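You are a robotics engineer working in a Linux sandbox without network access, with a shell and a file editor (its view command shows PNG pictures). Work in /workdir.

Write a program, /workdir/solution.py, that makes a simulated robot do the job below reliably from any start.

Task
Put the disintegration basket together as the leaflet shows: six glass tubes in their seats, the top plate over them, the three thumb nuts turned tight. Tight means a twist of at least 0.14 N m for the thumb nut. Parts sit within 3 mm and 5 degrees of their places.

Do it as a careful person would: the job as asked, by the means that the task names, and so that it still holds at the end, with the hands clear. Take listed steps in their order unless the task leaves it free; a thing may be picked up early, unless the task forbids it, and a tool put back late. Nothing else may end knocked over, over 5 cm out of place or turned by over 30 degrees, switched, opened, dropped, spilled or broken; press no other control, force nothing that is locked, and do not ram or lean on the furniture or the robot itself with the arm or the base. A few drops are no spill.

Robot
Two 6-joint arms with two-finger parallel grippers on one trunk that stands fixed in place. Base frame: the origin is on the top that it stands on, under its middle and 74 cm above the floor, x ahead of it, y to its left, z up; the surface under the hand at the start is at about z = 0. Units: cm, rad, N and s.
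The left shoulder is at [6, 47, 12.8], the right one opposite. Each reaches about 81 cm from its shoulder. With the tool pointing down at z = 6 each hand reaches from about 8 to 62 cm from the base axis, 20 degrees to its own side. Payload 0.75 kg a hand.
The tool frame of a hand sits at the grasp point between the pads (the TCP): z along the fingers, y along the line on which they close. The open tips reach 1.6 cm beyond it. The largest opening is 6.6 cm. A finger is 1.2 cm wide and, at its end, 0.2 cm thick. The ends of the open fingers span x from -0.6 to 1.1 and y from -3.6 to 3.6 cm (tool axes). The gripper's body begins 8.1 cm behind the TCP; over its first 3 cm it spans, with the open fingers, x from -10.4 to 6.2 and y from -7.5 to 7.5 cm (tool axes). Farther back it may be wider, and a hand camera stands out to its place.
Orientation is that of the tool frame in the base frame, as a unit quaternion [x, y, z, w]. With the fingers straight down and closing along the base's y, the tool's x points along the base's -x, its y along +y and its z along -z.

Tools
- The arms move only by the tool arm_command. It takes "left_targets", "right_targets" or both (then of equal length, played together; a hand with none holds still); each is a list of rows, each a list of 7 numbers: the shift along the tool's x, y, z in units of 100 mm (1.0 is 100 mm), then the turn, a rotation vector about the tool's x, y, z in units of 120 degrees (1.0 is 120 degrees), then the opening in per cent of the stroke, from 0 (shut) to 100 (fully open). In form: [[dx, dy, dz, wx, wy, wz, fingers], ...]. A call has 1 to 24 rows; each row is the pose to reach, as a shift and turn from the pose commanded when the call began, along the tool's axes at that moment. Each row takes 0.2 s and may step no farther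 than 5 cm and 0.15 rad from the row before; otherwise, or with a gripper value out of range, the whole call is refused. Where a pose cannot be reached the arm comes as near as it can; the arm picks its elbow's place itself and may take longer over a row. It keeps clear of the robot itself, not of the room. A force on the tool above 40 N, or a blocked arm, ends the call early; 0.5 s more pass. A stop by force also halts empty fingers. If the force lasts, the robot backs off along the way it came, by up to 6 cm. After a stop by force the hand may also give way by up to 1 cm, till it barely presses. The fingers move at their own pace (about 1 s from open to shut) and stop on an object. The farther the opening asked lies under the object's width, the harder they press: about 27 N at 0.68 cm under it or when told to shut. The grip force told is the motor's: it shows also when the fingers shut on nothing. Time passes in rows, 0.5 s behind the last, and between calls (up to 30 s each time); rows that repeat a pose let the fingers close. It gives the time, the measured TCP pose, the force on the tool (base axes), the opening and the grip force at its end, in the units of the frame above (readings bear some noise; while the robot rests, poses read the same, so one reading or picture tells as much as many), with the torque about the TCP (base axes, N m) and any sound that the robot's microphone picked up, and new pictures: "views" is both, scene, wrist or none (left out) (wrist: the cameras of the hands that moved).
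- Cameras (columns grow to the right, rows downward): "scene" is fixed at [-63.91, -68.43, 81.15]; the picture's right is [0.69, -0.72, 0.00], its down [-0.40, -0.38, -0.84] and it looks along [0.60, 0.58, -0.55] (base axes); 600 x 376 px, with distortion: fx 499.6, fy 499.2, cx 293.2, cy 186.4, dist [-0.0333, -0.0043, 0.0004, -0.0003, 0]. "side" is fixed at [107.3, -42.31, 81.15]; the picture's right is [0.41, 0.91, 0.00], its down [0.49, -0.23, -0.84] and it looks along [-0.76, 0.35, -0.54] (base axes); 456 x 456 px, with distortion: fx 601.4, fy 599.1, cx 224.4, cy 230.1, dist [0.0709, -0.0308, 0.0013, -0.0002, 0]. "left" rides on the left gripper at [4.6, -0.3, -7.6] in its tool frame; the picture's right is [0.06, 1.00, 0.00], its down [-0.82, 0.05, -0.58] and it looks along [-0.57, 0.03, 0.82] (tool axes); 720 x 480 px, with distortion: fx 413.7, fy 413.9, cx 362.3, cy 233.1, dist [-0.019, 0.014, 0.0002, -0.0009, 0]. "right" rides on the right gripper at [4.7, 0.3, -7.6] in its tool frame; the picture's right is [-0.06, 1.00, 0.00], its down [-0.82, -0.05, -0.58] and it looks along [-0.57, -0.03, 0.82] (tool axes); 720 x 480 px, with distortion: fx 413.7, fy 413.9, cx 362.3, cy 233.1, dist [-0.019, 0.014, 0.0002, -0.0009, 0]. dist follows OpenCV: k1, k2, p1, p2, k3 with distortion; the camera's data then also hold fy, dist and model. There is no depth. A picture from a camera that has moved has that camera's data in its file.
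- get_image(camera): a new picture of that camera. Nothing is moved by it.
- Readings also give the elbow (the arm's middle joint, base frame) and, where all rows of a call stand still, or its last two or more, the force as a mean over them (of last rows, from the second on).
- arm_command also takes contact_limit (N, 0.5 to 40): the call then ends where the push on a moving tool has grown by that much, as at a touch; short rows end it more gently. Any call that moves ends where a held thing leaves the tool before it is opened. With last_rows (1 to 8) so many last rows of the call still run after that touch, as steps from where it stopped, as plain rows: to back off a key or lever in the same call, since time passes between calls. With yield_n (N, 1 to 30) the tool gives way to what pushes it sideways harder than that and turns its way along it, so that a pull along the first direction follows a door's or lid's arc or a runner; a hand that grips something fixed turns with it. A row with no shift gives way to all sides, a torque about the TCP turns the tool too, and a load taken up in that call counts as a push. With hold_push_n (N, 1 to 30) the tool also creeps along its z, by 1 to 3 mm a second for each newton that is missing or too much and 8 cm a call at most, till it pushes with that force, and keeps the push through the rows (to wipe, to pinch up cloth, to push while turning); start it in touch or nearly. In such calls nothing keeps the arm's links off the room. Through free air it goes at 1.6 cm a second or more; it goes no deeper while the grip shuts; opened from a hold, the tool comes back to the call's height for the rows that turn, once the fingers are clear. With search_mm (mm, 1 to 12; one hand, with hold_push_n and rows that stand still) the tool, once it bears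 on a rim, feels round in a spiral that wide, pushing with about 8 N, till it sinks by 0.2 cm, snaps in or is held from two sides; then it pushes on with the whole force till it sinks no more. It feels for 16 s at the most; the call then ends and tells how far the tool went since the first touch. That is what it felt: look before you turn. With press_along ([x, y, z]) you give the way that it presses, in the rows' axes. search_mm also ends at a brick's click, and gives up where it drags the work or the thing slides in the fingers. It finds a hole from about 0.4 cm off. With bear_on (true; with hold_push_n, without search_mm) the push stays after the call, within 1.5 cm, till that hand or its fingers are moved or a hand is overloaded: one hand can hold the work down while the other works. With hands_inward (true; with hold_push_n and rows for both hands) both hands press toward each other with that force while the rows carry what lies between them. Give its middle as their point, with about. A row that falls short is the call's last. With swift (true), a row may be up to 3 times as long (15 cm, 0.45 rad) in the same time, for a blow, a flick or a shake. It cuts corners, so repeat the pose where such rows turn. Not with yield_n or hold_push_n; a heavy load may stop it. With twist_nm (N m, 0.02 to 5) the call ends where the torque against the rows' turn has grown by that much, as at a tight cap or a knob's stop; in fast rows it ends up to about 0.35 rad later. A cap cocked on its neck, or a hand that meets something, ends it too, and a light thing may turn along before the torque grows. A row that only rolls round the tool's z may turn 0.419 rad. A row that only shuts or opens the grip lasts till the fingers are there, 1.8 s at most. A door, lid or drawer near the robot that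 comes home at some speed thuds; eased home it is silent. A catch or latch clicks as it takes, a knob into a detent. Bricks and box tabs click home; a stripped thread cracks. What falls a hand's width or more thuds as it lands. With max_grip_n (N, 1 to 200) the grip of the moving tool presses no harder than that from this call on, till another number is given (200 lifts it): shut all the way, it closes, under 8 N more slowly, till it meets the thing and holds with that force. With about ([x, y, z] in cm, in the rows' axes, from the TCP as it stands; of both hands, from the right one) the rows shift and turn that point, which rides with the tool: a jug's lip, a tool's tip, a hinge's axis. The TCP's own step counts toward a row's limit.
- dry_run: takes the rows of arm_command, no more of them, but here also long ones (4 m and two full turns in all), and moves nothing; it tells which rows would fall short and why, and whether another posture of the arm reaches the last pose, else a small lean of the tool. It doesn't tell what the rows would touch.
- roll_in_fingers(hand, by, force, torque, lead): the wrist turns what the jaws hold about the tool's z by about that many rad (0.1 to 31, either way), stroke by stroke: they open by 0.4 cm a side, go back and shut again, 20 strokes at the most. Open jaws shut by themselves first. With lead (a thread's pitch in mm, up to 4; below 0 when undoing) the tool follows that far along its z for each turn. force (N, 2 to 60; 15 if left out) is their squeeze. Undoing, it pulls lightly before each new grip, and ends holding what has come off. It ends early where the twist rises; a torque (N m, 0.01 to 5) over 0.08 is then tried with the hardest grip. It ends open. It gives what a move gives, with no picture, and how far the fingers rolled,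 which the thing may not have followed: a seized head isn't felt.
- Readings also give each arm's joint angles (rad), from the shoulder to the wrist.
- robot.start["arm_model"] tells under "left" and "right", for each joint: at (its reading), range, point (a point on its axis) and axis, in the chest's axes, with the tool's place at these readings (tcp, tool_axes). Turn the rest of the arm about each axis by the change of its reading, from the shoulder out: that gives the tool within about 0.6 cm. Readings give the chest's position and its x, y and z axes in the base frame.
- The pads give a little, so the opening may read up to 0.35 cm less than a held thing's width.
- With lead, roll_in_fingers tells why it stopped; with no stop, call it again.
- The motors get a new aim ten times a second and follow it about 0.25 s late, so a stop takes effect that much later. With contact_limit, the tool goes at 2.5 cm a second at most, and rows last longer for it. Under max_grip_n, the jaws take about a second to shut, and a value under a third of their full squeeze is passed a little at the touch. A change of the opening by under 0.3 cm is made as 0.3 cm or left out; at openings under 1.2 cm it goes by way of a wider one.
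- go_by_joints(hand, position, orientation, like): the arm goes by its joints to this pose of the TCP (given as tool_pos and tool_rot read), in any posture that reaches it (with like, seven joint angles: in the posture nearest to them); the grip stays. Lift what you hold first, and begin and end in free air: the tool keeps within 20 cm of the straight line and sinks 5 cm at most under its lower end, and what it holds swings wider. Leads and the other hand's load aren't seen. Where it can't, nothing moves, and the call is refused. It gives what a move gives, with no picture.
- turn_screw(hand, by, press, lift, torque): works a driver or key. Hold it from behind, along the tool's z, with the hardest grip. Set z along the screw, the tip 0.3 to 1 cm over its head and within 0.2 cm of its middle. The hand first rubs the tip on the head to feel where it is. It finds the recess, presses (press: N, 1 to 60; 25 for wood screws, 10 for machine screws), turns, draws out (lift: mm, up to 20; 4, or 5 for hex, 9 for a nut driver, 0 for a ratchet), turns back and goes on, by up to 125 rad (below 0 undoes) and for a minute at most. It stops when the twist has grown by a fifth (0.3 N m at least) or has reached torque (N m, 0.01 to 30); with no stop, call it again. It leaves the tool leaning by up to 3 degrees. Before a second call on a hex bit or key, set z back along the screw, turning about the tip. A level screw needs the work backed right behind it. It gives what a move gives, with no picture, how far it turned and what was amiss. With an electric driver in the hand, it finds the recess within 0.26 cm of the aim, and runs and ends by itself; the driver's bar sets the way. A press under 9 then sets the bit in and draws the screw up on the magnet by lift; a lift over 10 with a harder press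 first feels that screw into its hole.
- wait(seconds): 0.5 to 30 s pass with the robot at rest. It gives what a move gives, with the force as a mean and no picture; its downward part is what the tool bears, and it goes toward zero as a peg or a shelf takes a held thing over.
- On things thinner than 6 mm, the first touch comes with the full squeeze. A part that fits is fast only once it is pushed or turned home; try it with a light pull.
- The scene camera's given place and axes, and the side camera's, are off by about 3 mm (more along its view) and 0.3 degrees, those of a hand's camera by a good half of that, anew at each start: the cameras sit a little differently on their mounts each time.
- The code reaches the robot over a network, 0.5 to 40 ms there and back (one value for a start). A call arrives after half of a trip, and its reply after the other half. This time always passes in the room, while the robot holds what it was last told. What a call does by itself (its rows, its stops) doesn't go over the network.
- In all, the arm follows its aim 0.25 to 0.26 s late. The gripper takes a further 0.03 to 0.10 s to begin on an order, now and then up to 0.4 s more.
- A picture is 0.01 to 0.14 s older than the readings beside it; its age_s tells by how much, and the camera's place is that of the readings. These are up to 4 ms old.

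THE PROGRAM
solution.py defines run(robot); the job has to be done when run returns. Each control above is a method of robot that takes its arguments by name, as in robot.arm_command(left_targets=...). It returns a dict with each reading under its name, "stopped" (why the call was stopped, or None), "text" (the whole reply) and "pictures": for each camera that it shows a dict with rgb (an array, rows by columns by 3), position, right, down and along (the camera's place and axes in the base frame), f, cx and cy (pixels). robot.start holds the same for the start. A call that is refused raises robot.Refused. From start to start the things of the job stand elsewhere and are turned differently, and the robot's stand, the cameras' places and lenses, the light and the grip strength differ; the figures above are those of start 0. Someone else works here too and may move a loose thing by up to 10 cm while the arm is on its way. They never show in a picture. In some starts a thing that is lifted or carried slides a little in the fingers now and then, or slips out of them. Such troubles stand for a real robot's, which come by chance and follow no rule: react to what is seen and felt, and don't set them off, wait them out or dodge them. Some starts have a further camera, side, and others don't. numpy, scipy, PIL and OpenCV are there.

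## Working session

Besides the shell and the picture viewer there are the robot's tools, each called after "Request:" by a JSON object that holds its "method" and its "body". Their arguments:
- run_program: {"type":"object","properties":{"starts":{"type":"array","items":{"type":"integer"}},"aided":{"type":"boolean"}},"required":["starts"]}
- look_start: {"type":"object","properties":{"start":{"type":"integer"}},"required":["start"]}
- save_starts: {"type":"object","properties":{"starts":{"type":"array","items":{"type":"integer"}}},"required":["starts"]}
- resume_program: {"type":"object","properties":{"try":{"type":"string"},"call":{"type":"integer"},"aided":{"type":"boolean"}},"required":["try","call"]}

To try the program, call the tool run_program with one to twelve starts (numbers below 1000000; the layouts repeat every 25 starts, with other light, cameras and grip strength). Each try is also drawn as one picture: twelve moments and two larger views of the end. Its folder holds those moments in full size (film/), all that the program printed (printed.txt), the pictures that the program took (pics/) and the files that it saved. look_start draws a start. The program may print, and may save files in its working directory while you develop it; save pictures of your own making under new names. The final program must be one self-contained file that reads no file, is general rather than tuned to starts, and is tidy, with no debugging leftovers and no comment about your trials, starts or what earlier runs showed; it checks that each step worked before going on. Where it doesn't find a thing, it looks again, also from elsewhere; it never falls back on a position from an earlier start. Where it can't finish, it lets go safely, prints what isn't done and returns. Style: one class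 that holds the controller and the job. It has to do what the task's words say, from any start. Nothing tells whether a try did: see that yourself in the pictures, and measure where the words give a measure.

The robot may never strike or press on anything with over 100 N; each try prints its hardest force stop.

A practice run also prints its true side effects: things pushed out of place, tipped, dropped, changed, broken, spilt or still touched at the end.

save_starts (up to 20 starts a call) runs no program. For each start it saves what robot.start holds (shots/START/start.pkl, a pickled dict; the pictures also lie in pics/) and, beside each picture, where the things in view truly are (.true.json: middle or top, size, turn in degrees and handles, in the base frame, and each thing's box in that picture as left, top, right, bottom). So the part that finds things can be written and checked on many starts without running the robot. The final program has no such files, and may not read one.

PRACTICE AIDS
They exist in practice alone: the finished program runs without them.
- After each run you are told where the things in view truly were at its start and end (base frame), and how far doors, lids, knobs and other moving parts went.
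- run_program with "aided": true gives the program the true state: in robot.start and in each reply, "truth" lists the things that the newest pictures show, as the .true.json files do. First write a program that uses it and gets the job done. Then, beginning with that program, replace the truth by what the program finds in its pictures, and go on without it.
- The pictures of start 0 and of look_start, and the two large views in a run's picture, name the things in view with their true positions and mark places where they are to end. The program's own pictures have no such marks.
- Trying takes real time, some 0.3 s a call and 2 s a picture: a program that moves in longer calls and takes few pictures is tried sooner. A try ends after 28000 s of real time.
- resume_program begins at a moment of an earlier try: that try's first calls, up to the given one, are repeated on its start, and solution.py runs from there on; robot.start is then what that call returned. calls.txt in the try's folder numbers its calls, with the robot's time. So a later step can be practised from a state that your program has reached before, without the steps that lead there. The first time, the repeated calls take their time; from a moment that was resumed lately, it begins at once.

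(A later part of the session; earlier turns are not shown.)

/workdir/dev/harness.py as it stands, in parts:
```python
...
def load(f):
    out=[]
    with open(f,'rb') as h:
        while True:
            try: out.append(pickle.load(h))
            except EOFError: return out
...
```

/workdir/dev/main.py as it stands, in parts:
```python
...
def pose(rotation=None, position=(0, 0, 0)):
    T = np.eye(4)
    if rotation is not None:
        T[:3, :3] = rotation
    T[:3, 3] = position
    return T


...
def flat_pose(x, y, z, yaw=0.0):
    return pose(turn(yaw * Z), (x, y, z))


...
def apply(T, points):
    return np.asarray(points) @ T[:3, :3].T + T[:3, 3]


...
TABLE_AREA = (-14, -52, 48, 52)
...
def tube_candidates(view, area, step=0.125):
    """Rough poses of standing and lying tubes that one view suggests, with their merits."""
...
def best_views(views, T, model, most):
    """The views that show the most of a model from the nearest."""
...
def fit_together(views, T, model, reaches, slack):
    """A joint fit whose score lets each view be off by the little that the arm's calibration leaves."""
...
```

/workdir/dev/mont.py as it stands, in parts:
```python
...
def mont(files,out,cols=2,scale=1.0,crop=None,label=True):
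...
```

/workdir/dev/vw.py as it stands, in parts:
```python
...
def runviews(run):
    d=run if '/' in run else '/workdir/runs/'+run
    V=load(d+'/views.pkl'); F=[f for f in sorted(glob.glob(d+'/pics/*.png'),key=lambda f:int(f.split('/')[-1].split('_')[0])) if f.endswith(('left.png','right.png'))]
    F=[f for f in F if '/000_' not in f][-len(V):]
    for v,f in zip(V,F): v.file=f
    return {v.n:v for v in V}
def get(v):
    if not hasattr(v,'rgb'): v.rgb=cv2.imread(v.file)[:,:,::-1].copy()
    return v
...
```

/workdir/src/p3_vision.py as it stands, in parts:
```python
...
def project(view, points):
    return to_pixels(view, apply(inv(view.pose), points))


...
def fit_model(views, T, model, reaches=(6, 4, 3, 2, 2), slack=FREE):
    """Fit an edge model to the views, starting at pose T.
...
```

View /workdir/runs/052_start90/film.png

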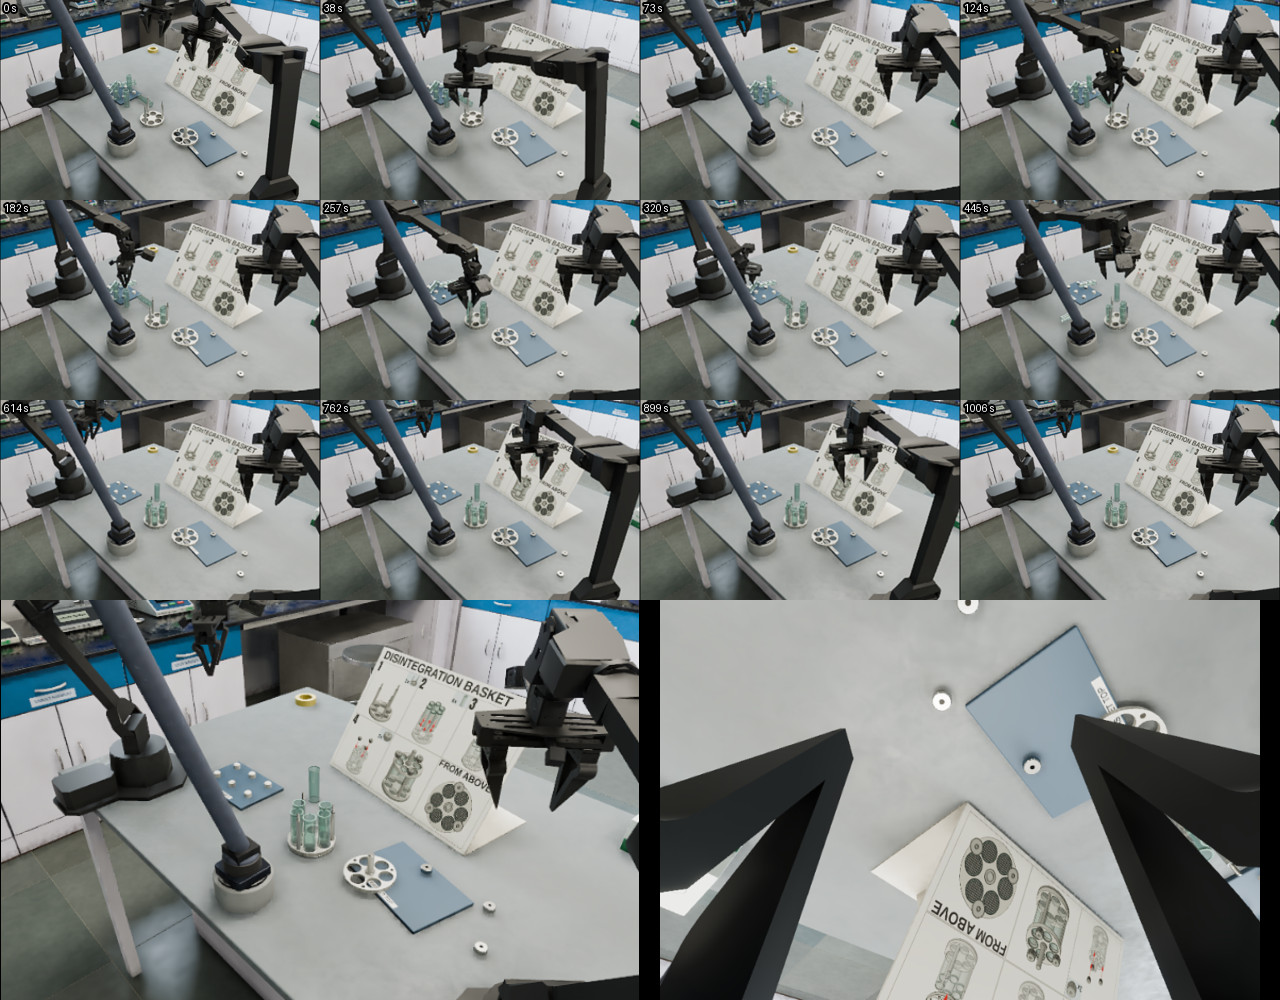

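```bash
cd /workdir; sed -n 1,200p src/p4_finding.py; cat dev/vw.py; sed -n '/^\[257/,/^\[332/p' runs/052_start90/trace.txt | cut -c1-200
```

```text
# ----------------------------------------------------------------------------- finding things

TABLE_AREA = (-14, -52, 48, 52)


def grid_points(area, step, z=0.0):
    x, y = np.meshgrid(np.arange(area[0], area[2], step), np.arange(area[1], area[3], step))
    return np.stack([x, y, np.full_like(x, z)], -1).astype(np.float32)


def top_down(view, z, area, step):
    """The view's layers on a grid at level z over area = (x0, y0, x1, y1), and where the grid is seen."""
    points = apply(inv(view.pose).astype(np.float32), grid_points(area, step, z))
    pixels = to_pixels(view, points)
    return sample(prepared(view).layers, pixels), sample(view.free, pixels, 0) * (points[..., 2] > 3)


def steepness(view, points):
    """A weight that falls from 1 as the line of sight to the points leaves the vertical."""
    way = view.pose[:3, 3] - points
    return np.exp(-(way[..., 0] ** 2 + way[..., 1] ** 2) / (0.6 * np.maximum(way[..., 2], 0.1)) ** 2)


def mosaic(views, z, area, step, measure):
    """The mean over the views of a measure taken on their top-down pictures; 0 where none sees."""
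    total = weights = 0
    for view in views:
        image, seen = top_down(view, z, area, step)
        weight = cv2.erode(seen, np.ones((5, 5))) * steepness(view, grid_points(area, step, z)).astype(np.float32)
        if weight.max() > 0.1:
            total, weights = total + weight * measure(image, weight > 0.1), weights + weight
    return total / (weights + 0.03) + np.zeros(grid_points(area, step).shape[:2], np.float32)


def match_edges(field, E, step):
    """How well the edge model fits a top-down edge field with its origin at each cell."""
    half = int(np.abs(E[:, :2]).max() / step) + 2
    cells = np.rint(E[:, :2] / step).astype(int) + half
    merit = 0
    for axis, slope in enumerate(field):
        kernel = np.zeros((2 * half + 1,) * 2, np.float32)
        np.add.at(kernel, (cells[:, 1], cells[:, 0]), E[:, 3 + axis] * np.sign(E[:, 9]) / len(E))
        merit = merit + cv2.filter2D(slope, -1, kernel, borderType=cv2.BORDER_CONSTANT)
    return merit


def ring_mean(image, inner, outer, step):
    r = norm(grid_points(around((0, 0), int(outer / step + 1) * step), step), axis=2)[1:, 1:]
    kernel = ((r >= inner) & (r < outer)).astype(np.float32)
    return cv2.filter2D(image, -1, kernel / kernel.sum())


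def peaks(merits, area, step, spacing, least, most):
    """The strongest local maxima of a stack of top-down maps: x, y, the map's number and the value."""
    merits = np.array(merits, np.float32)
    best = merits.max(0)
    rows, columns = np.nonzero((best >= cv2.dilate(best, np.ones((2 * int(spacing / step) + 1,) * 2))) & (best > least))
    return [(area[0] + columns[i] * step, area[1] + rows[i] * step, merits[:, rows[i], columns[i]].argmax(),
             best[rows[i], columns[i]]) for i in np.argsort(-best[rows, columns])[:most]]


def turned_edges(E, yaw):
    return np.c_[(E[:, :9].reshape(-1, 3) @ turn(yaw * Z).T).reshape(-1, 9), E[:, 9:]]


def find_leaflet(views, step=0.2):
    """The pose of the dark line along the leaflet's lower edge, or None."""
    area = (14, -48, 56, 48)
    dark = mosaic(views, 0.05, area, step, lambda image, _: np.clip(
        cv2.morphologyEx(np.log(image[..., 0] + 10), cv2.MORPH_BLACKHAT, np.ones((1, 5))), 0, 0.2))
    yaws = np.radians(np.arange(-36, 36.1, 0.75))
    along = np.arange(-LEAFLET_WIDTH / 2, LEAFLET_WIDTH / 2, step)
    half = len(along) // 2 + 4
    merits = []
    for yaw in yaws:
        kernel = np.zeros((2 * half + 1,) * 2, np.float32)
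        for off, share in ((0, 1), (-0.6, -0.5), (0.6, -0.5)):
            cells = np.rint((np.outer(along, polar(yaw + np.pi / 2)) + polar(yaw, off)) / step).astype(int) + half
            np.add.at(kernel, (cells[:, 1], cells[:, 0]), share / len(along))
        merits.append(cv2.filter2D(dark, -1, kernel, borderType=cv2.BORDER_CONSTANT))
    return next((flat_pose(x, y, 0, yaws[k]) for x, y, k, _ in peaks(merits, area, step, 1, 0.05, 1)), None)


def blueness(image, seen):
    share = image[..., 2] / (image[..., 0] + 30)
    return np.clip(share - np.median(share[seen]), 0, 0.25)


def roughness(image, _):
    return np.hypot(*edge_field(np.log(image[..., 0] + 20), 1.0, 0.04))


def rectangle_edges(length, width):
    corners = [np.array([x * length, y * width, 0]) / 2 for x, y in ((1, -1), (1, 1), (-1, 1), (-1, -1), (1, -1))]
    return np.vstack([straight_edges(a, b, int(5 * norm(b - a)), unit(a + b), -1) for a, b in zip(corners, corners[1:])])


def find_holders(views, step=0.2):
    """The two blue holders and the tube holder's pegs, as solids."""
    field = edge_field(mosaic(views, BOARD_TOP, TABLE_AREA, step, blueness), 1.0, 0.008)
    yaws = np.radians(np.arange(0, 180, 2))
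    solids = []
    for size in (PLATE_HOLDER, TUBE_HOLDER):
        outline = rectangle_edges(*size)
        for x, y, k, _ in peaks([match_edges(field, turned_edges(outline, yaw), step) for yaw in yaws], TABLE_AREA, step, 5, 0.3, 1):
            place, half = flat_pose(x, y, 0, yaws[k]), np.array(size) / 2
            solids.append(block(place, (*-half, 0), (*half, BOARD_TOP)))
            if size is TUBE_HOLDER:
                area = around((x, y), 11)
                blue = ring_mean(mosaic(views, PEG_TOP, area, step, blueness), 0, 0.8, step)
                layouts = [apply(place, PEGS * side) for side in (1, -1)]
                pegs = min(layouts, key=lambda spots: sample(blue, (spots[:, :2] - area[:2]) / step).sum())
                solids += [cylinder(pose(None, peg), PEG_R, 0, PEG_TOP) for peg in pegs]
    return solids


def nut_candidates(views, area, step=0.125):
    """Places where something glinting of a nut's size lies, with their merits."""
    rough = blur(mosaic(views, 1.4, area, step, roughness), 0.25 / step)
    disc = cv2.getStructuringElement(cv2.MORPH_ELLIPSE, (11, 11))
    merit = blur(cv2.erode(rough, disc), 2) - 0.6 * ring_mean(rough, 1.6, 2.1, step)
    return [(np.array([x, y, 0.0]), value) for x, y, _, value in peaks([merit], area, step, 1.2, 0.1, 40)]


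def find_disc(view, kind, area, z=0.0, step=0.125):
    """The best fit of the frame or the top plate standing near level z within area, or None."""
    model, top = (frame_edges, FRAME_TOP) if kind == 'frame' else (plate_edges, PLATE_TOP)
    image, seen = top_down(view, z + top, area, step)
    field = edge_field(image[..., 0], seen, 1.5)
    outline = np.vstack([rim_edges(0 * Z, DISC_R, 120, -1)] + [rim_edges(polar(a, SEAT_RING), SEAT_R, 40, 1) for a in SEAT_ANGLES])
    yaws = np.radians(np.arange(0, 60, 7.5))
    best = None
    for x, y, k, _ in peaks([match_edges(field, turned_edges(outline, yaw), step) for yaw in yaws], area, step, 2.3, 0.25, 4):
        flat = fit_model([view], flat_pose(x, y, z, yaws[k]), lambda eye: (E := model(eye))[E[:, 10] < 2], (8, 6, 4, 3, 2))
        for extra in (0, np.pi / 3) if flat.score > 0.5 else ():
            fit = fit_model([view], flat.pose @ flat_pose(0, 0, 0, extra), model, (4, 3, 2, 2))
            fit.merit = min(fit.score, fit.groups.get(2, 0))
            if fit.merit > 0.55 and fit.count > 150 and fit.pose[2, 2] > 0.93 and (not best or fit.merit > best.merit):
                best = fit
    return best


def tube_candidates(view, area, step=0.125):
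    """Rough poses of standing and lying tubes that one view suggests, with their merits."""
    eye = view.pose[:3, 3]
    area = np.r_[np.maximum(area[:2], eye[:2] - 0.9 * eye[2]), np.minimum(area[2:], eye[:2] + 0.9 * eye[2])]
    if (area[2:] - area[:2]).min() < 3:
        return []
    image, seen = top_down(view, TUBE_TOP, area, step)
    ring = np.vstack([rim_edges(0 * Z, TUBE_R + 0.07, 48, -1), rim_edges(0 * Z, BORE_R - 0.07, 48, 1)])
    merit = match_edges(edge_field(image[..., 0] + 3 * image[..., 1], seen, 3.0), ring, step)
    found = [(value, flat_pose(x, y, TUBE_TOP - TUBE_L)) for x, y, _, value in peaks([merit], area, step, 1.2, 0.35, 12)]
    image, seen = top_down(view, 1.5, area, 2 * step)
    field = edge_field(image[..., 1], seen, 1.0)
    bar = rectangle_edges(TUBE_L, 2 * TUBE_R)
    yaws = np.radians(np.arange(0, 180, 7.5))
    merits = [match_edges(field, turned_edges(bar, yaw), 2 * step) for yaw in yaws]
    return found + [(value, axis_pose((x, y, 1.5) - polar(yaws[k], TUBE_L / 2), polar(yaws[k])))
                    for x, y, k, value in peaks(merits, area, 2 * step, 1.5, 0.35, 8)]


def best_views(views, T, model, most):
    """The views that show the most of a model from the nearest."""
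    def worth(view):
        M, E, _, _ = visible_edges(prepared(view), T, model)
        share = len(E) / max(len(model(inv(M)[:3, 3])), 1)
        return (share > 0.7 and M[2, 3] > 3) * share * (0.2 + steepness(view, T[:3, 3])) / norm(M[:3, 3])
    return [view for value, view in sorted(((worth(v), v) for v in views), key=lambda pair: -pair[0])[:most] if value > 0]


def fit_together(views, T, model, reaches, slack):
    """A joint fit whose score lets each view be off by the little that the arm's calibration leaves."""
    fit = fit_model(views, T, model, reaches, slack)
    each = [fit_model([view], fit.pose, model, (4, 2, 2), [0.01] * 3 + [0.08] * 3) for view in views]
    fit.scores = sorted((one.score for one in each), reverse=True)
    fit.score = np.mean(fit.scores[:3]) if each else 0.0
    return fit


def tube_axis(T, count=7):
    return apply(T, np.outer(np.linspace(0, TUBE_L, count), Z))


def find_tubes(views, area, barred=()):
    """The poses of the loose tubes within area and outside the barred solids."""
    candidates = [(value + (T[2, 2] > 0.5), T, view) for view in views for value, T in tube_candidates(view, area)]
    found = []
    for _, T, view in sorted(candidates, key=lambda c: -c[0]):
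        standing = T[2, 2] > 0.5
        others = [fit.pose for fit in found]
        mark = apply(T, (TUBE_L if standing else TUBE_L / 2) * Z)
        scale = view.focal[0] / norm(mark - view.pose[:3, 3])
        if distances(mark[None], barred)[0] < 0.3 or any(
                norm(project(view, tube_axis(O, 15)) - project(view, mark), axis=1).min() < 0.8 * scale
                for O in others if not standing or O[2, 2] > 0.9):
            continue
        centre = pose(None, TUBE_L / 2 * Z)
        across = unit(T[:3, :3].T @ np.cross(Z, T[:3, 2]))
"""vw.py RUN N [N..]: overlays of the views taken at these calls"""
import sys; sys.path.insert(0,'/workdir/dev')
from main import *
from harness import *
import glob,mont
np.set_printoptions(precision=2,suppress=True,linewidth=200)
def runviews(run):
    d=run if '/' in run else '/workdir/runs/'+run
    V=load(d+'/views.pkl'); F=[f for f in sorted(glob.glob(d+'/pics/*.png'),key=lambda f:int(f.split('/')[-1].split('_')[0])) if f.endswith(('left.png','right.png'))]
    F=[f for f in F if '/000_' not in f][-len(V):]
    for v,f in zip(V,F): v.file=f
    return {v.n:v for v in V}
def get(v):
    if not hasattr(v,'rgb'): v.rgb=cv2.imread(v.file)[:,:,::-1].copy()
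    return v
if __name__=='__main__':
    V=runviews(sys.argv[1]); ims=[]; raw='raw' in sys.argv
    for n in sys.argv[2:]:
        if n=='raw': continue
        v=get(V[max(k for k in V if k<=int(n))]); im=v.rgb[:,:,::-1].copy()
        if v.load and not raw: overlay(v,v.tool@v.load.held,model_of(v.load),im)
        if v.basket and not raw: overlay(beside(v,v.load) if v.load else v,v.basket.pose,model_of(v.basket),im)
        cv2.putText(im,n,(4,16),0,.6,(0,255,255),2); ims.append(im)
    mont.mont(ims,'/workdir/v/a.png',2 if len(ims)>1 else 1,1.0 if len(ims)>1 else 1.8)
[257 341s] STEP 6 [1, 3, 4] False set() set() cpu 29
[257 341s]  stand_tube tube
[261 348s]  take tube z [-0.04 -0.73 -0.68] o 3.9 c -1.2
[263 355s]   see tube [23.07 10.76  1.26] d [ 1.05  0.1   0.02 -0.01] 0.88/113 err [0.2  0.14 0.07] t90
[270 362s]   grip left 0.00 -> 2.32 [23.23 16.68  2.42]
[272 364s]   held tube [-3.03  0.08  5.1 ] [ 0.67 -0.01 -0.74] 0.93 err [ 0.18  0.15 -0.01] t90
[272 364s]  set_down
[275 372s]   held tube [-3.04  0.06  5.08] [ 0.68 -0.01 -0.74] 0.98 err [0.16 0.23 0.02] t180
[278 376s]   press lag [ 0.03 -0.09  0.19] F [-6.8 10.5  5.2]
[280 378s]   grip left 3.32 -> 3.33 [28.83 11.74  5.87]
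[280 378s] TROUBLE a pose is out of reach ['next_tube:1986', 'stand_tube:1966', 'turn_upright:1816', 'set_down:1804', 'let_go:1754', 'move:1254']
[280 378s]  recover
[282 380s]   grip left 4.13 -> 4.13 [28.85 11.69  5.93]
[282 380s] survey
[331 445s]   see basket [17.76  1.83 -0.04] d [-0.11 -0.01  0.05 -0.05] 0.91/327 err [ 0.24  0.04 -0.07] t0
[332 449s]   found 8 [('b', 17.7, 1.8, 4.5, 1.0), ('p', 18.4, -12.2, 3.1, 1.0), ('t', 6.1, 15.7, 1.3, 0.0), ('t', 25.6, 30.0, 2.0, -0.01), ('n', 26.0, -18.6, 1.4, 0.4399999976158142), ('n', 26.5, -31.
```

```bash
cd /workdir; sed -n 200,301p src/p4_finding.py; sed -n 1,119p src/p2_space.py; python3 - <<'E'
import sys; sys.path.insert(0,'/workdir/dev')
from vw import *
import pickle,glob
print(sorted(glob.glob('runs/052_start90/ck_*')))
d,_=pickle.load(open('runs/052_start90/ck_497.pkl','rb'))
print(np.array(d['leaflet']).round(2))
V=runviews('052_start90')
for n,v in V.items():
    if 447<n<497 and v.truth: print(n,[(t['centre'],t['tilt']) for t in v.truth if t['name']=='basket tube' and t['centre'][0]>24], [(t['centre'],t['yaw']) for t in v.truth if 'leaf' in t['name']])
E
```

```text
        across = unit(T[:3, :3].T @ np.cross(Z, T[:3, 2]))
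        tilts = [T] if standing else [T @ centre @ pose(turn(a * across)) @ inv(centre) for a in (0, 0.3, -0.3)]
        slack = [0.03, 0.03, 0.001, 1, 1, 0.5] if standing else [0.15, 0.15, 0.001, 1, 1, 1]
        fit = max((fit_model([view], start, tube_edges, (8, 5, 3, 2), slack) for start in tilts), key=lambda f: f.score)
        if fit.score < 0.5:
            continue
        fit = fit_together(best_views(views, fit.pose, tube_edges, 4), fit.pose, tube_edges, (9, 6, 4, 3), slack)
        axis = tube_axis(fit.pose)
        if fit.score > 0.66 and -0.6 < axis[:, 2].min() < 4 and all(
                norm(axis[:, None] - tube_axis(O, 15), axis=2).min() > 1.7 for O in others):
            found.append(fit)
    return [fit.pose for fit in found]


def fit_lying_tube(views, T):
    """The fit of a tube that lies near pose T."""
    start = locate(views[0], [T], tube_edges, square_grid(1.2, 0.08), (0.02, 0.02, 0.001, 0.3, 0.3, 0.1)).pose
    return fit_together(views, start, tube_edges, (9, 6, 4, 3), (0.15, 0.15, 0.001, 1, 1, 1))


def collar_glint(view, T):
    """How much the brightness varies round the collar of a nut on its side, if that is where the collar is."""
    eye = apply(inv(T), view.pose[:3, 3])
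    E = rim_edges(0.15 * Z, COLLAR_R, 48)
    E = E[(near_side(E, eye) > 0.4) & ~behind(E, eye, 0 * Z, NUT_R + 0.1, COLLAR_H, NUT_H)]
    if len(E) <= 8:
        return 0.0
    brightness = sample(view.layers, project(view, apply(T, E[:, :3])))[:, 0]
    return np.log((np.percentile(brightness, 90) + 20) / (np.percentile(brightness, 25) + 20))


def knurl_merit(view, T, shifts):
    """How well the grain of the picture matches the stripes on the side of a nut, at each of these shifts from pose T."""
    if 'grain' not in prepared(view).slopes:
        gx, gy = (cv2.Sobel(view.layers[..., 0], cv2.CV_32F, *d) / 8 for d in ((1, 0), (0, 1)))
        scale = view.free / (gx * gx + gy * gy + 25)
        view.slopes['grain'] = blur(cv2.merge([(gx * gx - gy * gy) * scale, 2 * gx * gy * scale]), 1.5)
    M, E, _, normals = visible_edges(view, T, knurl_edges)
    pixels = to_pixels(view, apply(M, E[:, :3])[None] + (shifts @ view.pose[:3, :3])[:, None])
    x, y = normals.T
    return (sample(view.slopes['grain'], pixels, 0) * np.c_[x * x - y * y, 2 * x * y]).sum((1, 2)) / max(len(E), 20)


def fit_lying_nut(views, spot, expected, shifts):
    """The best fit of a nut on its side; expected is the likely direction of its axis."""
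    middle, slack, fits = (COLLAR_H + NUT_H) / 2, (0.05, 0.05, 0.001, 0.1, 0.1, 0.1), []
    lying = [axis_pose(spot + NUT_R * Z - polar(a, middle), polar(a)) for a in np.radians(np.arange(0, 180, 7.5))]
    merits = np.array([sum(knurl_merit(view, T, shifts) for view in views) for T in lying])
    k, n = np.unravel_index(merits.argmax(), merits.shape)
    for flip in (np.eye(4), pose(turn(np.pi * X), 2 * middle * Z)):
        T = shifted(lying[k], shifts[n]) @ flip
        each = [locate(view, [T], nut_edges, square_grid(0.36, 0.04), slack) for view in views]
        score, glint = np.mean([(fit.score, collar_glint(view, fit.pose)) for view, fit in zip(views, each)], axis=0)
        fits.append(Record(pose=fit_model(views, T, nut_edges, (5, 3, 2), slack).pose, score=score,
                           merit=score + 0.5 * glint + (0 if expected is None else T[:3, 2] @ expected)))
    return max(fits, key=lambda fit: fit.merit)


def fit_nut(views, spot, expected=None, reach=1.8):
    """The best fit of a nut near spot, which lies on the surface that bears it, or None.

    The nut may be upright, upside down or on its side.
    """
    shifts, fits = square_grid(reach, 0.07), []
    for T in (axis_pose(spot, Z), axis_pose(spot + NUT_H * Z, -Z)):
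        start = shifted(T, shifts[slide_model(views[:1], T, nut_edges, shifts).argmax()])
        fits.append(fit_together(views, start, nut_edges, (6, 4, 3, 2), [0.01, 0.01, 0.001, 0.3, 0.3, 0.3]))
    fit = fits[0] if fits[0].score > fits[1].score + 0.1 else fits[1]
    if fit.score < 0.75:
        fit = max(fit, fit_lying_nut(views, spot, expected, square_grid(reach, 0.12)), key=lambda fit: fit.score)
    return fit if fit.score > 0.58 else None


def fit_nut_on_basket(view, basket, stud):
    """The fit of a nut near this stud that the tube mouths round it bear out best, with the basket's pose that goes with it."""
    seated, shifts, fits = stud_pose(basket, stud), square_grid(2.4, 0.05), []
    starts = [shifted(seated, height * Z) for height in (0.05, 0.4)]
    merits = np.array([slide_model([view], T, nut_edges, shifts) for T in starts])
    for _ in range(4):
        k, n = np.unravel_index(merits.argmax(), merits.shape)
        fit = fit_model([view], shifted(starts[k], shifts[n]), nut_edges, slack=(0.01, 0.01, 0.001, 0.3, 0.3, 0.3))
        poses = [flat_pose(*fit.pose[:2, 3], seated[2, 3], yaw) @ shifted(basket.pose, -seated[:3, 3])
                 for yaw in np.radians(np.arange(-30, 31, 2))]
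        rings = [slide_model([view], T, lambda eye: green_rings(eye, basket), square_grid(0.16, 0.08)).max() for T in poses]
        fits.append(Record(pose=fit.pose, basket=poses[np.argmax(rings)], merit=merits[k, n] + fit.score + max(rings)))
        merits[:, norm(shifts - shifts[n], axis=1) < 0.4] = -1
    return max(fits, key=lambda fit: fit.merit)


def tube_in_seat(view, basket, seat):
    """Whether the view shows a tube's mouth over this seat, by its outline or its green; None if it is out of sight."""
    top = seat_pose(basket, seat) @ pose(None, TUBE_L * Z)
    fit = locate(view, [top], lambda eye: mouth_edges(0 * Z, eye, 40), square_grid(0.2, 0.05), (0.01, 0.01, 0.001, 0.2, 0.2, 0.2))
    rings = apply(top, [rim_edges(0 * Z, radius, 40)[:, :3] for radius in ((TUBE_R + BORE_R) / 2, 0.75, 1.5)])
    on, inside, outside = np.median(sample(view.layers, project(view, rings))[..., 1], axis=1)
    return bool(fit.score > 0.76 or on - (inside + outside) / 2 > 4) if fit.count >= 45 else None


def nut_on_stud(view, basket, stud):
    """Whether the view shows a nut on this stud, at any height of its thread; None if the stud is out of sight."""
    fit = locate(view, [stud_pose(basket, stud)], nut_edges, np.outer(np.arange(0, 0.7, 0.05), Z), (0.02, 0.02, 0.001, 0.03, 0.03, 0.2))
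    return bool(fit.score > 0.66) if fit.count >= 30 else None

# ------------------------------------------------------------------------------------- space
# A solid is a row: the inverse of its pose (12 numbers), its half sizes, and 1 if it is round about z.

def block(T, low, high, round_=False):
    low, high = np.asarray(low, float), np.asarray(high, float)
    return np.r_[inv(T @ pose(None, (low + high) / 2))[:3].ravel(), (high - low) / 2, round_]


def cylinder(T, radius, low, high):
    return block(T, (-radius, -radius, low), (radius, radius, high), True)


def rod(a, b, radius):
    return cylinder(axis_pose(a, np.subtract(b, a)), radius, -radius / 2, norm(np.subtract(b, a)) + radius / 2)


def distances(points, solids):
    """The signed distance from each point to the nearest solid."""
    nearest = np.full(len(points), 99.0)
    low, high = points.min(0), points.max(0)
    for solid in solids:
        M, half = solid[:12].reshape(3, 4), solid[12:15]
        centre = -M[:, 3] @ M[:, :3]
        if (np.maximum(low - centre, centre - high) - np.abs(M[:, :3].T) @ half).max() > 6:
            continue
        p = np.abs(points @ M[:, :3].T + M[:, 3])
        gaps = np.c_[np.hypot(p[:, 0], p[:, 1]) - half[0], p[:, 2] - half[2]] if solid[15] else p - half
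        outside = np.maximum(gaps, 0)
        nearest = np.minimum(nearest, np.sqrt((outside * outside).sum(1)) + np.minimum(gaps.max(1), 0))
    return nearest


def box_surface(low, high, spacing):
    grid = np.array(list(itertools.product(*(np.linspace(a, b, int((b - a) / spacing) + 2) for a, b in zip(low, high)))))
    return grid[(np.isclose(grid, low) | np.isclose(grid, high)).any(1)]


def cylinder_surface(radius, low, high, spacing=1.2):
    return np.array([polar(a, radius, z) for z in np.linspace(low, high, int((high - low) / spacing) + 2)
                     for a in np.linspace(0, 2 * np.pi, max(6, int(6.3 * radius / spacing)), endpoint=False)])


# The hand in tool axes. A finger is a row of sections (z, least and most x, inner and outer y).
FINGER_SECTIONS = np.array([(TIP, -0.15, 0.85, 0.0, 0.25), (-2.0, -1.5, 1.65, 0.3, 1.7), (-4.0, -2.8, 2.6, 0.45, 2.7),
                            (-5.5, -2.9, 2.8, 0.6, 2.8), (-7.5, -2.1, 2.1, 0.6, 2.8)])
HAND_BLOCKS = (((-3.2, -7.5, -11), (2.6, 7.5, -7.4)), ((2.6, -1.2, -10), (6.2, 1.2, -7.2)),
               ((-12, -2.6, -14), (-3.2, 2.6, -8.6)), ((-4, -4, -23), (4, 4, -11)))


def finger_points(sections):
    """Points round one finger, its pad at y = 0."""
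    return np.array([(x, y, z) for z, x0, x1, y0, y1 in sections for x in (x0, (x0 + x1) / 2, x1) for y in (y0, y1)])


FINE_SECTIONS = np.array([np.interp([-TIP, -1.1, -0.6, 0.0, 0.7, 1.4, 2.1, 3.0, 4.0, 5.5, 7.4], -FINGER_SECTIONS[:, 0], column)
                          for column in FINGER_SECTIONS.T]).T
FINGER_HULL, FINGER_SKIN = finger_points(FINGER_SECTIONS), finger_points(FINE_SECTIONS)
BODY_SKIN = np.vstack([box_surface(low, high, 2.4) for low, high in HAND_BLOCKS])


def hand_points(opening):
    """Points on the hand in tool axes; the fourth column is the room that each of them needs."""
    fingers = np.vstack([(FINGER_SKIN + (0, opening / 2, 0)) * (1, side, 1) for side in (-1, 1)])
    return np.vstack([np.c_[fingers, 0.12 + 0.08 * (TIP - fingers[:, 2])], np.c_[BODY_SKIN, np.full(len(BODY_SKIN), 1.0)]])


def arm_solids(chain, q, opening):
    T, _, points = forward(chain, q)
    fingers = [block(T, (x0, -y1 - opening / 2, b[0]), (x1, y1 + opening / 2, a[0]))
               for a, b in zip(FINE_SECTIONS, FINE_SECTIONS[1:]) for _, x0, x1, _, y1 in [(a + b) / 2]]
    return (fingers + [block(T, low, high) for low, high in HAND_BLOCKS]
            + [rod(points[1], points[2], 6.0), rod(points[2], points[4], 4.0)])


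TABLE = block(pose(), (-200, -200, -20), (200, 200, 0))
MAST = [cylinder(pose(), 5.5, 0, 12.5), rod((0, 0, 11), (-16, 0, 55), 3.0)]
LEAFLET_WIDTH, LEAFLET_LENGTH, LEAFLET_LEAN = 42.0, 30.5, np.radians(30)


def leaflet_face(foot):
    """The pose of the leaflet's face (z up along it) from that of the middle of its lower edge."""
    return foot @ pose(turn(LEAFLET_LEAN * Y))


def leaflet_solids(foot, width=LEAFLET_WIDTH):
    return [block(leaflet_face(foot), (-0.3, -width / 2, 0), (12, width / 2, LEAFLET_LENGTH))]


def seat_pose(basket, seat):
    return basket.pose @ pose(None, polar(SEAT_ANGLES[seat], SEAT_RING, SEAT_FLOOR))


def stud_pose(basket, stud):
    """The pose of a nut that is screwed home on this stud."""
    return basket.pose @ pose(None, polar(POST_ANGLES[stud], POST_RING, SHOULDER + PLATE_TOP))


def part_solids(part):
    T = part.pose
    if part.kind == 'tube':
        return [cylinder(T, TUBE_R, 0, TUBE_L)]
    if part.kind == 'nut':
        return [cylinder(T, NUT_R, 0, NUT_H)]
    if part.kind == 'plate':
        return [cylinder(T, DISC_R, 0, PLATE_TOP), cylinder(T, STEM_R, 0, STEM_TOP)]
    posts = [T @ pose(None, polar(a, POST_RING)) for a in POST_ANGLES]
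    solids = [cylinder(T, DISC_R, 0, FRAME_TOP)]
    solids += [cylinder(P, *post) for P in posts for post in ((POST_R, 0, SHOULDER), (STUD_R, 0, POST_TOP))]
    solids += [cylinder(seat_pose(part, seat), TUBE_R, 0, TUBE_L) for seat in part.filled]
    solids += [cylinder(stud_pose(part, stud), NUT_R, 0, NUT_H + 0.5 * (stud not in part.tight)) for stud in part.nuts]
    return solids + (part_solids(Record(kind='plate', pose=shifted(T, SHOULDER * Z))) if part.capped else [])


PART_SKIN = {'tube': cylinder_surface(TUBE_R, 0, TUBE_L),
             'nut': np.vstack([cylinder_surface(COLLAR_R, 0, 0.1, 0.5), cylinder_surface(NUT_R, COLLAR_H, NUT_H, 0.5)]),
             'plate': np.vstack([cylinder_surface(r, 0, PLATE_TOP, 0.9) for r in (DISC_R, 3.0, 1.5)]),
             'basket': np.vstack([cylinder_surface(r, 0, FRAME_TOP) for r in (DISC_R, 2.5)]
                                 + [cylinder_surface(POST_R, 2, POST_TOP, 2.0) + polar(a, POST_RING) for a in POST_ANGLES])}
['runs/052_start90/ck_102.pkl', 'runs/052_start90/ck_133.pkl', 'runs/052_start90/ck_165.pkl', 'runs/052_start90/ck_236.pkl', 'runs/052_start90/ck_257.pkl', 'runs/052_start90/ck_332.pkl', 'runs/052_start90/ck_356.pkl', 'runs/052_start90/ck_391.pkl', 'runs/052_start90/ck_413.pkl', 'runs/052_start90/ck_447.pkl', 'runs/052_start90/ck_497.pkl', 'runs/052_start90/ck_546.pkl', 'runs/052_start90/ck_595.pkl', 'runs/052_start90/ck_644.pkl', 'runs/052_start90/ck_693.pkl', 'runs/052_start90/ck_742.pkl', 'runs/052_start90/ck_76.pkl']
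[[  0.86  -0.12  -0.5  -38.74   0.14   0.99  -0.    -5.71   0.49  -0.07   0.87 -34.24   6.15  23.5   15.25   0.  ]]
450 [([25.7, 29.9, 2.0], 90), ([28.3, 12.7, 3.9], 180)] [([47.7, -1.1, 13.3], -99.0)]
452 [([25.7, 29.9, 2.0], 90), ([28.3, 12.7, 3.9], 180)] [([47.7, -1.1, 13.3], -99.0)]
454 [([25.7, 29.9, 2.0], 90), ([28.3, 12.7, 3.9], 180)] [([47.7, -1.1, 13.3], -99.0)]
456 [([25.7, 29.9, 2.0], 90), ([28.3, 12.7, 3.9], 180)] [([47.7, -1.1, 13.3], -99.0)]
458 [([25.7, 29.9, 2.0], 90), ([28.3, 12.7, 3.9], 180)] [([47.7, -1.1, 13.3], -99.0)]
460 [([25.7, 29.9, 2.0], 90), ([28.3, 12.7, 3.9], 180)] [([47.7, -1.1, 13.3], -99.0)]
462 [([25.7, 29.9, 2.0], 90), ([28.3, 12.7, 3.9], 180)] [([47.7, -1.1, 13.3], -99.0)]
464 [([25.7, 29.9, 2.0], 90), ([28.3, 12.7, 3.9], 180)] [([47.7, -1.1, 13.3], -99.0)]
466 [([25.7, 29.9, 2.0], 90), ([28.3, 12.7, 3.9], 180)] [([47.7, -1.1, 13.3], -99.0)]
469 [([25.7, 29.9, 2.0], 90), ([28.3, 12.7, 3.9], 180)] [([47.7, -1.1, 13.3], -99.0)]
471 [([25.7, 29.9, 2.0], 90), ([28.3, 12.7, 3.9], 180)] [([47.7, -1.1, 13.3], -99.0)]
473 [([25.7, 29.9, 2.0], 90), ([28.3, 12.7, 3.9], 180)] [([47.7, -1.1, 13.3], -99.0)]
475 [([25.7, 29.9, 2.0], 90), ([28.3, 12.7, 3.9], 180)] [([47.7, -1.1, 13.3], -99.0)]
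477 [([25.7, 29.9, 2.0], 90), ([28.3, 12.7, 3.9], 180)] [([47.7, -1.1, 13.3], -99.0)]
479 [([25.7, 29.9, 2.0], 90), ([28.3, 12.7, 3.9], 180)] [([47.7, -1.1, 13.3], -99.0)]
481 [([25.7, 29.9, 2.0], 90), ([28.3, 12.7, 3.9], 180)] [([47.7, -1.1, 13.3], -99.0)]
483 [([25.7, 29.9, 2.0], 90), ([28.3, 12.7, 3.9], 180)] [([47.7, -1.1, 13.3], -99.0)]
485 [([25.7, 29.9, 2.0], 90), ([28.3, 12.7, 3.9], 180)] [([47.7, -1.1, 13.3], -99.0)]
488 [([25.7, 29.9, 2.0], 90), ([28.3, 12.7, 3.9], 180)] [([47.7, -1.1, 13.3], -99.0)]
490 [([25.7, 29.9, 2.0], 90), ([28.3, 12.7, 3.9], 180)] [([47.7, -1.1, 13.3], -99.0)]
492 [([25.7, 29.9, 2.0], 90), ([28.3, 12.7, 3.9], 180)] [([47.7, -1.1, 13.3], -99.0)]
494 [([25.7, 29.9, 2.0], 90), ([28.3, 12.7, 3.9], 180)] [([47.7, -1.1, 13.3], -99.0)]
496 [([25.7, 29.9, 2.0], 90), ([28.3, 12.7, 3.9], 180)] [([47.7, -1.1, 13.3], -99.0)]
```

```bash
cd /workdir; grep -n "def tube_edges" -A32 src/p3_vision.py; grep -n "def mouth_edges" -A8 src/p3_vision.py; cat > dev/t90.py <<'E'
import sys; sys.path.insert(0,'/workdir/dev')
from vw import *
V=runviews('052_start90')
P=flat_pose(28.55,12.85,0); ims=[]
for lo,hi in((447,486),(497,536)):
    views=[get(v) for n,v in V.items() if lo<n<hi]
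    for v in views:
        px=project(v,apply(P,np.array([[0,0,3.9]])))[0]
        C=[(round(float(val),2),T[:2,3].round(1),T[2,2]>.5) for val,T in tube_candidates(v,TABLE_AREA) if norm(apply(T,7.75*Z)[:2]-P[:2,3])<1.5 and T[2,2]>.5]
        if 40<px[0]<680 and 40<px[1]<440 and (inv(v.pose)@P)[2,3]>0:
            f=fit_model([v],P,tube_edges,(8,5,3,2),[0.03,0.03,0.001,1,1,.5])
            print(v.n,v.hand,v.pose[:3,3].round(0),px.round(),C,'%.2f/%d'%(f.score,f.count),f.groups if hasattr(f,'groups') else '',f.pose[:3,3])
            x,y=px.astype(int); im=np.pad(v.rgb[:,:,::-1],((80,80),(80,80),(0,0)))[y:y+160,x:x+160]; im=cv2.resize(im,None,fx=2,fy=2,interpolation=cv2.INTER_CUBIC); cv2.putText(im,str(v.n),(4,16),0,.6,(0,255,255),2); ims.append(im)
    f=fit_together(best_views(views,P,tube_edges,4),P,tube_edges,(9,6,4,3),[0.03,0.03,0.001,1,1,.5]); print('together',f.score,f.scores)
mont.mont(ims[:12],'/workdir/v/a.png',4,1.0)
E
python3 dev/t90.py
```

```text
211:def tube_edges(eye):
212-    """Groups: 0 the end nearer to the eye, 1 the other end, 2 the sides."""
213-    if eye[2] < TUBE_L / 2:
214-        return tube_edges(eye * (1, 1, -1) + TUBE_L * Z) * np.r_[np.tile((1, 1, -1), 3), 1, 1] + np.eye(11)[2] * TUBE_L
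215-    steep = unit(eye - TUBE_L * Z)[2]
216-    if steep > 0.65:
217-        body = np.vstack([end_arc(0, TUBE_R, -1, eye, 40, 0, 1), side_edges(0 * Z, TUBE_R - 0.01, 0.4, TUBE_L - 1.5, 10, eye, 0, 2)])
218-        return np.vstack([mouth_edges(TUBE_L * Z, eye, 40), body[~behind(body, eye, 0 * Z, TUBE_R + 0.05, TUBE_L - BAND, TUBE_L)]])
219-    return np.vstack([end_arc(TUBE_L, TUBE_R, 1, eye, 40, -2, 0), end_arc(0, TUBE_R, -1, eye, 40, -2, 1),
220-                      side_edges(0 * Z, TINT_R, 0.6, TUBE_L - 0.6, 16, eye, -2, 2)])
221-
222-
223-def nut_edges(eye, dark_hole=True):
224-    """Groups: 0 the rim of a face, 1 the hole, 2 the collar, 3 the knurled sides."""
225-    steep = unit(eye - NUT_H / 2 * Z)[2]
226-    dark = dark_hole and norm(eye) > 13
227-    hole = rim_edges(NUT_H * Z, THREAD_R, 16, dark, 1) if steep > 0 else rim_edges(0 * Z, MOUTH_R, 16, dark, 1)
228-    collar = rim_edges(0 * Z, COLLAR_R, 30, 0, 2)
229-    if steep > 0.62:
230-        return np.vstack([rim_edges(NUT_H * Z, FACE_R, 36, 0, 0), hole])
231-    if steep < -0.62:
232-        face = rim_edges(COLLAR_H * Z, FACE_R, 36, 0, 0)
233-        return np.vstack([face[~behind(face, eye, 0 * Z, COLLAR_R, 0, COLLAR_H - 0.01)], hole, collar[near_side(collar, eye) > 0.6]])
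234-    faces = np.vstack([rim_edges(z * Z, NUT_R, 36, 0, 0) for z in (COLLAR_H, NUT_H)])
235-    collar = np.vstack([collar[near_side(collar, eye) > 0.3], side_edges(0 * Z, COLLAR_R, 0.06, 0.3, 3, eye, 0, 2)])
236-    faces = faces[(near_side(faces, eye) > 0.3) & ~behind(faces, eye, 0 * Z, COLLAR_R, 0, COLLAR_H - 0.01)]
237-    rows = [faces, collar[~behind(collar, eye, 0 * Z, NUT_R + 0.05, COLLAR_H, NUT_H)],
238-            side_edges(0 * Z, NUT_R, COLLAR_H + 0.1, NUT_H - 0.1, 6, eye, 0, 3)]
239-    return np.vstack(rows + [hole] * bool(abs(steep) > 0.3))
240-
241-
242-def knurl_edges(eye):
243-    """Points on the side of a nut, where the picture changes round it but not along it."""
128:def mouth_edges(centre, eye, count, group=0):
129-    """The pale green ring that the end of a tube shows; from close by, the band under it shows too."""
130-    if norm(eye - centre) > 17:
131-        return np.vstack([rim_edges(centre, TUBE_R, count, -3, group), rim_edges(centre, BORE_R, count, 3, group)])
132-    outer = rim_edges(centre, TUBE_R + 0.015, count, 0, group)
133-    outer[near_side(outer, eye) > 0.15, 2] -= BAND
134-    return np.vstack([outer, rim_edges(centre, BORE_R - 0.005, count, 0, group)])
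135-
136-
450 left [18. 11. 32.] [530.  64.] [] 0.66/114 {0: np.float64(0.6125), 1: np.float64(1.0), 2: np.float64(0.6)} [28.39 12.79  0.29]
452 left [22. 20. 33.] [379. 168.] [] 0.75/114 {0: np.float64(0.7125), 1: np.float64(1.0), 2: np.float64(0.75)} [28.41 12.75 -0.01]
454 left [23. 30. 33.] [239. 242.] [] 0.75/114 {0: np.float64(0.775), 1: np.float64(0.8571428571428571), 2: np.float64(0.6)} [28.51 12.88  0.01]
456 left [20. 41. 33.] [ 81. 274.] [] 0.00/0 {} [28.55 12.85  0.  ]
458 left [10. 21. 32.] [169. 237.] [] 0.00/0 {} [28.55 12.85  0.  ]
460 left [11. 40. 33.] [347. 389.] [] 0.83/63 {0: np.float64(1.0), 1: np.float64(1.0), 2: np.float64(0.65625)} [28.37 12.91 -0.03]
466 left [11. 22. 33.] [554. 217.] [] 0.00/0 {} [28.55 12.85  0.  ]
469 right [ 18. -12.  33.] [364. 366.] [] 0.74/115 {0: np.float64(0.7625), 1: np.float64(0.8666666666666667), 2: np.float64(0.55)} [28.48 12.59  0.26]
471 right [ 22. -21.  33.] [520. 387.] [] 0.94/63 {0: np.float64(0.8125), 1: np.float64(1.0), 2: np.float64(0.96875)} [28.53 13.07 -0.41]
together 0.7813882532418002 [np.float64(0.8333333333333334), np.float64(0.7652173913043478), np.float64(0.7456140350877193), np.float64(0.7368421052631579)]
499 left [18. 12. 33.] [516.  81.] [] 0.89/114 {0: np.float64(0.9125), 1: np.float64(1.0), 2: np.float64(0.75)} [28.47 12.8   0.08]
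501 left [22. 21. 33.] [365. 180.] [] 0.75/114 {0: np.float64(0.7125), 1: np.float64(1.0), 2: np.float64(0.7)} [28.38 12.76  0.09]
503 left [23. 31. 33.] [223. 248.] [] 0.74/77 {0: np.float64(0.76), 1: np.float64(1.0), 2: np.float64(0.38461538461538464)} [28.32 12.9   0.04]
505 left [19. 42. 33.] [ 56. 266.] [] 0.00/0 {} [28.55 12.85  0.  ]
507 left [10. 22. 32.] [152. 227.] [] 0.00/0 {} [28.55 12.85  0.  ]
509 left [10. 41. 33.] [324. 396.] [] 0.92/63 {0: np.float64(1.0), 1: np.float64(1.0), 2: np.float64(0.84375)} [28.35 12.89 -0.06]
515 left [11. 23. 33.] [547. 235.] [] 0.00/0 {} [28.55 12.85  0.  ]
518 right [ 16. -13.  33.] [339. 371.] [] 0.71/115 {0: np.float64(0.7375), 1: np.float64(0.9333333333333333), 2: np.float64(0.45)} [28.51 12.64  0.19]
520 right [ 21. -22.  33.] [495. 402.] [] 0.92/63 {0: np.float64(0.75), 1: np.float64(1.0), 2: np.float64(0.96875)} [28.57 13.07 -0.43]
522 right [ 22. -32.  33.] [671. 409.] [] 0.00/0 {} [28.55 12.85  0.  ]
together 0.8145374903043704 [np.float64(0.8508771929824561), np.float64(0.810126582278481), np.float64(0.782608695652174), np.float64(0.7807017543859649)]
```

View /workdir/v/a.png

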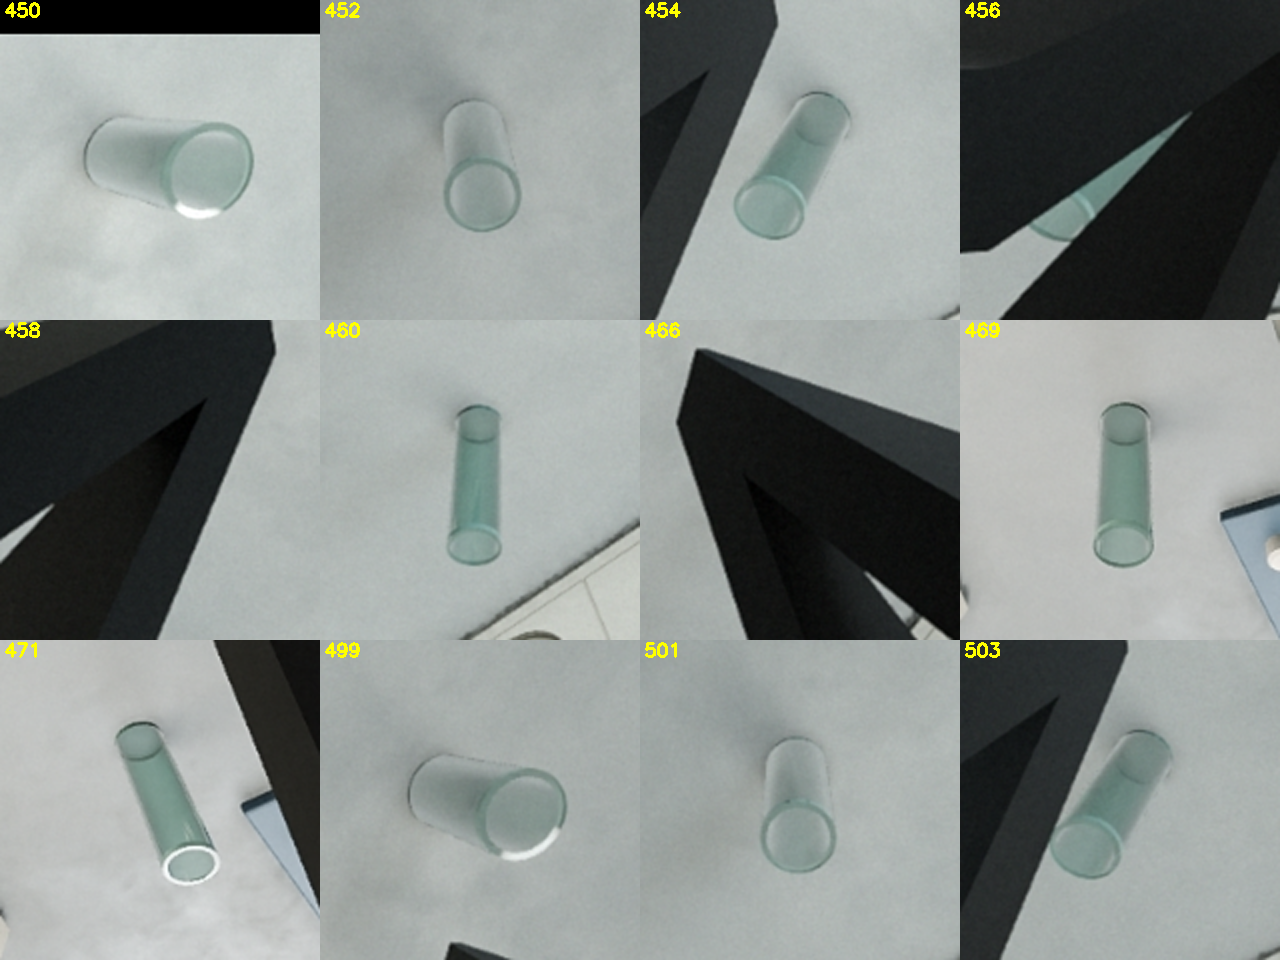

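```bash
cd /workdir; ls start0 start0/pics shots | head -50; python3 - <<'E'
import json,glob,collections
f=sorted(glob.glob('/workdir/shots/*/pics/*side.true.json')+glob.glob('/workdir/shots/*/pics/*scene.true.json'))
d=json.load(open(f[0])); print(f[0], type(d)); 
L=d if isinstance(d,list) else d.get('things',d)
for t in L[:3]+L[-6:]: print(t)
c=collections.Counter()
for g in f:
    d=json.load(open(g)); L=d if isinstance(d,list) else d.get('things',d)
    if 'scene' in g:
        for t in L:
            if t['name']=='basket tube': c[round(t.get('tilt',0)/10)*10]+=1
print(c)
E
```

```text
shots:
0
1
10
100
101
102
104
108
11
110
114
117
12
122
124
13
14
15
16
17
18
19
2
20
21
22
23
24
3
4
5
6
7
8
9

start0:
pics

start0/pics:
000_left.json
000_left.png
000_right.json
000_right.png
000_scene.json
000_scene.png
000_side.json
000_side.png
/workdir/shots/0/pics/000_scene.true.json <class 'dict'>
{'name': 'basket frame', 'centre': [18.9, 6.1, 4.6], 'size': [9.2, 9.2, 9.2], 'yaw': 51.0, 'tilt': 0, 'foot_top_z': [0.0, 9.2], 'box': [289, 173, 323, 219]}
{'name': 'basket tube', 'centre': [10.4, 35.1, 3.9], 'size': [2.5, 2.5, 7.8], 'yaw': -117.0, 'tilt': 0, 'foot_top_z': [0.0, 7.8], 'box': [208, 157, 219, 184]}
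{'name': 'basket tube', 'centre': [17.6, 31.0, 4.7], 'size': [2.5, 2.5, 7.8], 'yaw': 21.0, 'tilt': 0, 'foot_top_z': [0.8, 8.6], 'box': [236, 159, 245, 177]}
{'name': 'thumb nut', 'centre': [8.4, -31.9, 0.6], 'size': [2.0, 1.9, 1.2], 'yaw': 158.0, 'tilt': 0, 'foot_top_z': [0.0, 1.2], 'box': [396, 293, 406, 302]}
{'name': 'thumb nut', 'centre': [22.5, -31.0, 1.0], 'size': [2.0, 1.9, 1.2], 'yaw': 174.0, 'tilt': 90, 'foot_top_z': [-0.3, 2.2], 'box': [427, 258, 435, 268]}
{'name': 'thumb nut', 'centre': [15.5, -21.3, 1.4], 'size': [2.0, 1.9, 1.2], 'yaw': -13.0, 'tilt': 0, 'foot_top_z': [0.8, 2.0], 'box': [376, 253, 385, 260]}
{'name': 'basket leaflet', 'centre': [49.1, -0.2, 13.3], 'size': [42.0, 19.3, 26.5], 'yaw': -101.0, 'tilt': 0, 'foot_top_z': [0.0, 26.5], 'box': [321, 68, 473, 220]}
{'name': 'top plate holder', 'centre': [20.0, -20.5, 0.4], 'size': [19.0, 12.8, 0.8], 'yaw': -90.0, 'tilt': 0, 'foot_top_z': [0.0, 0.8], 'box': [342, 221, 436, 283]}
{'name': 'basket tube holder', 'centre': [20.0, 28.5, 1.0], 'size': [17.0, 12.0, 2.0], 'yaw': -90.0, 'tilt': 0, 'foot_top_z': [0.0, 2.0], 'box': [220, 161, 287, 191]}
Counter({0: 149, 90: 51, 80: 8, 70: 2})
```

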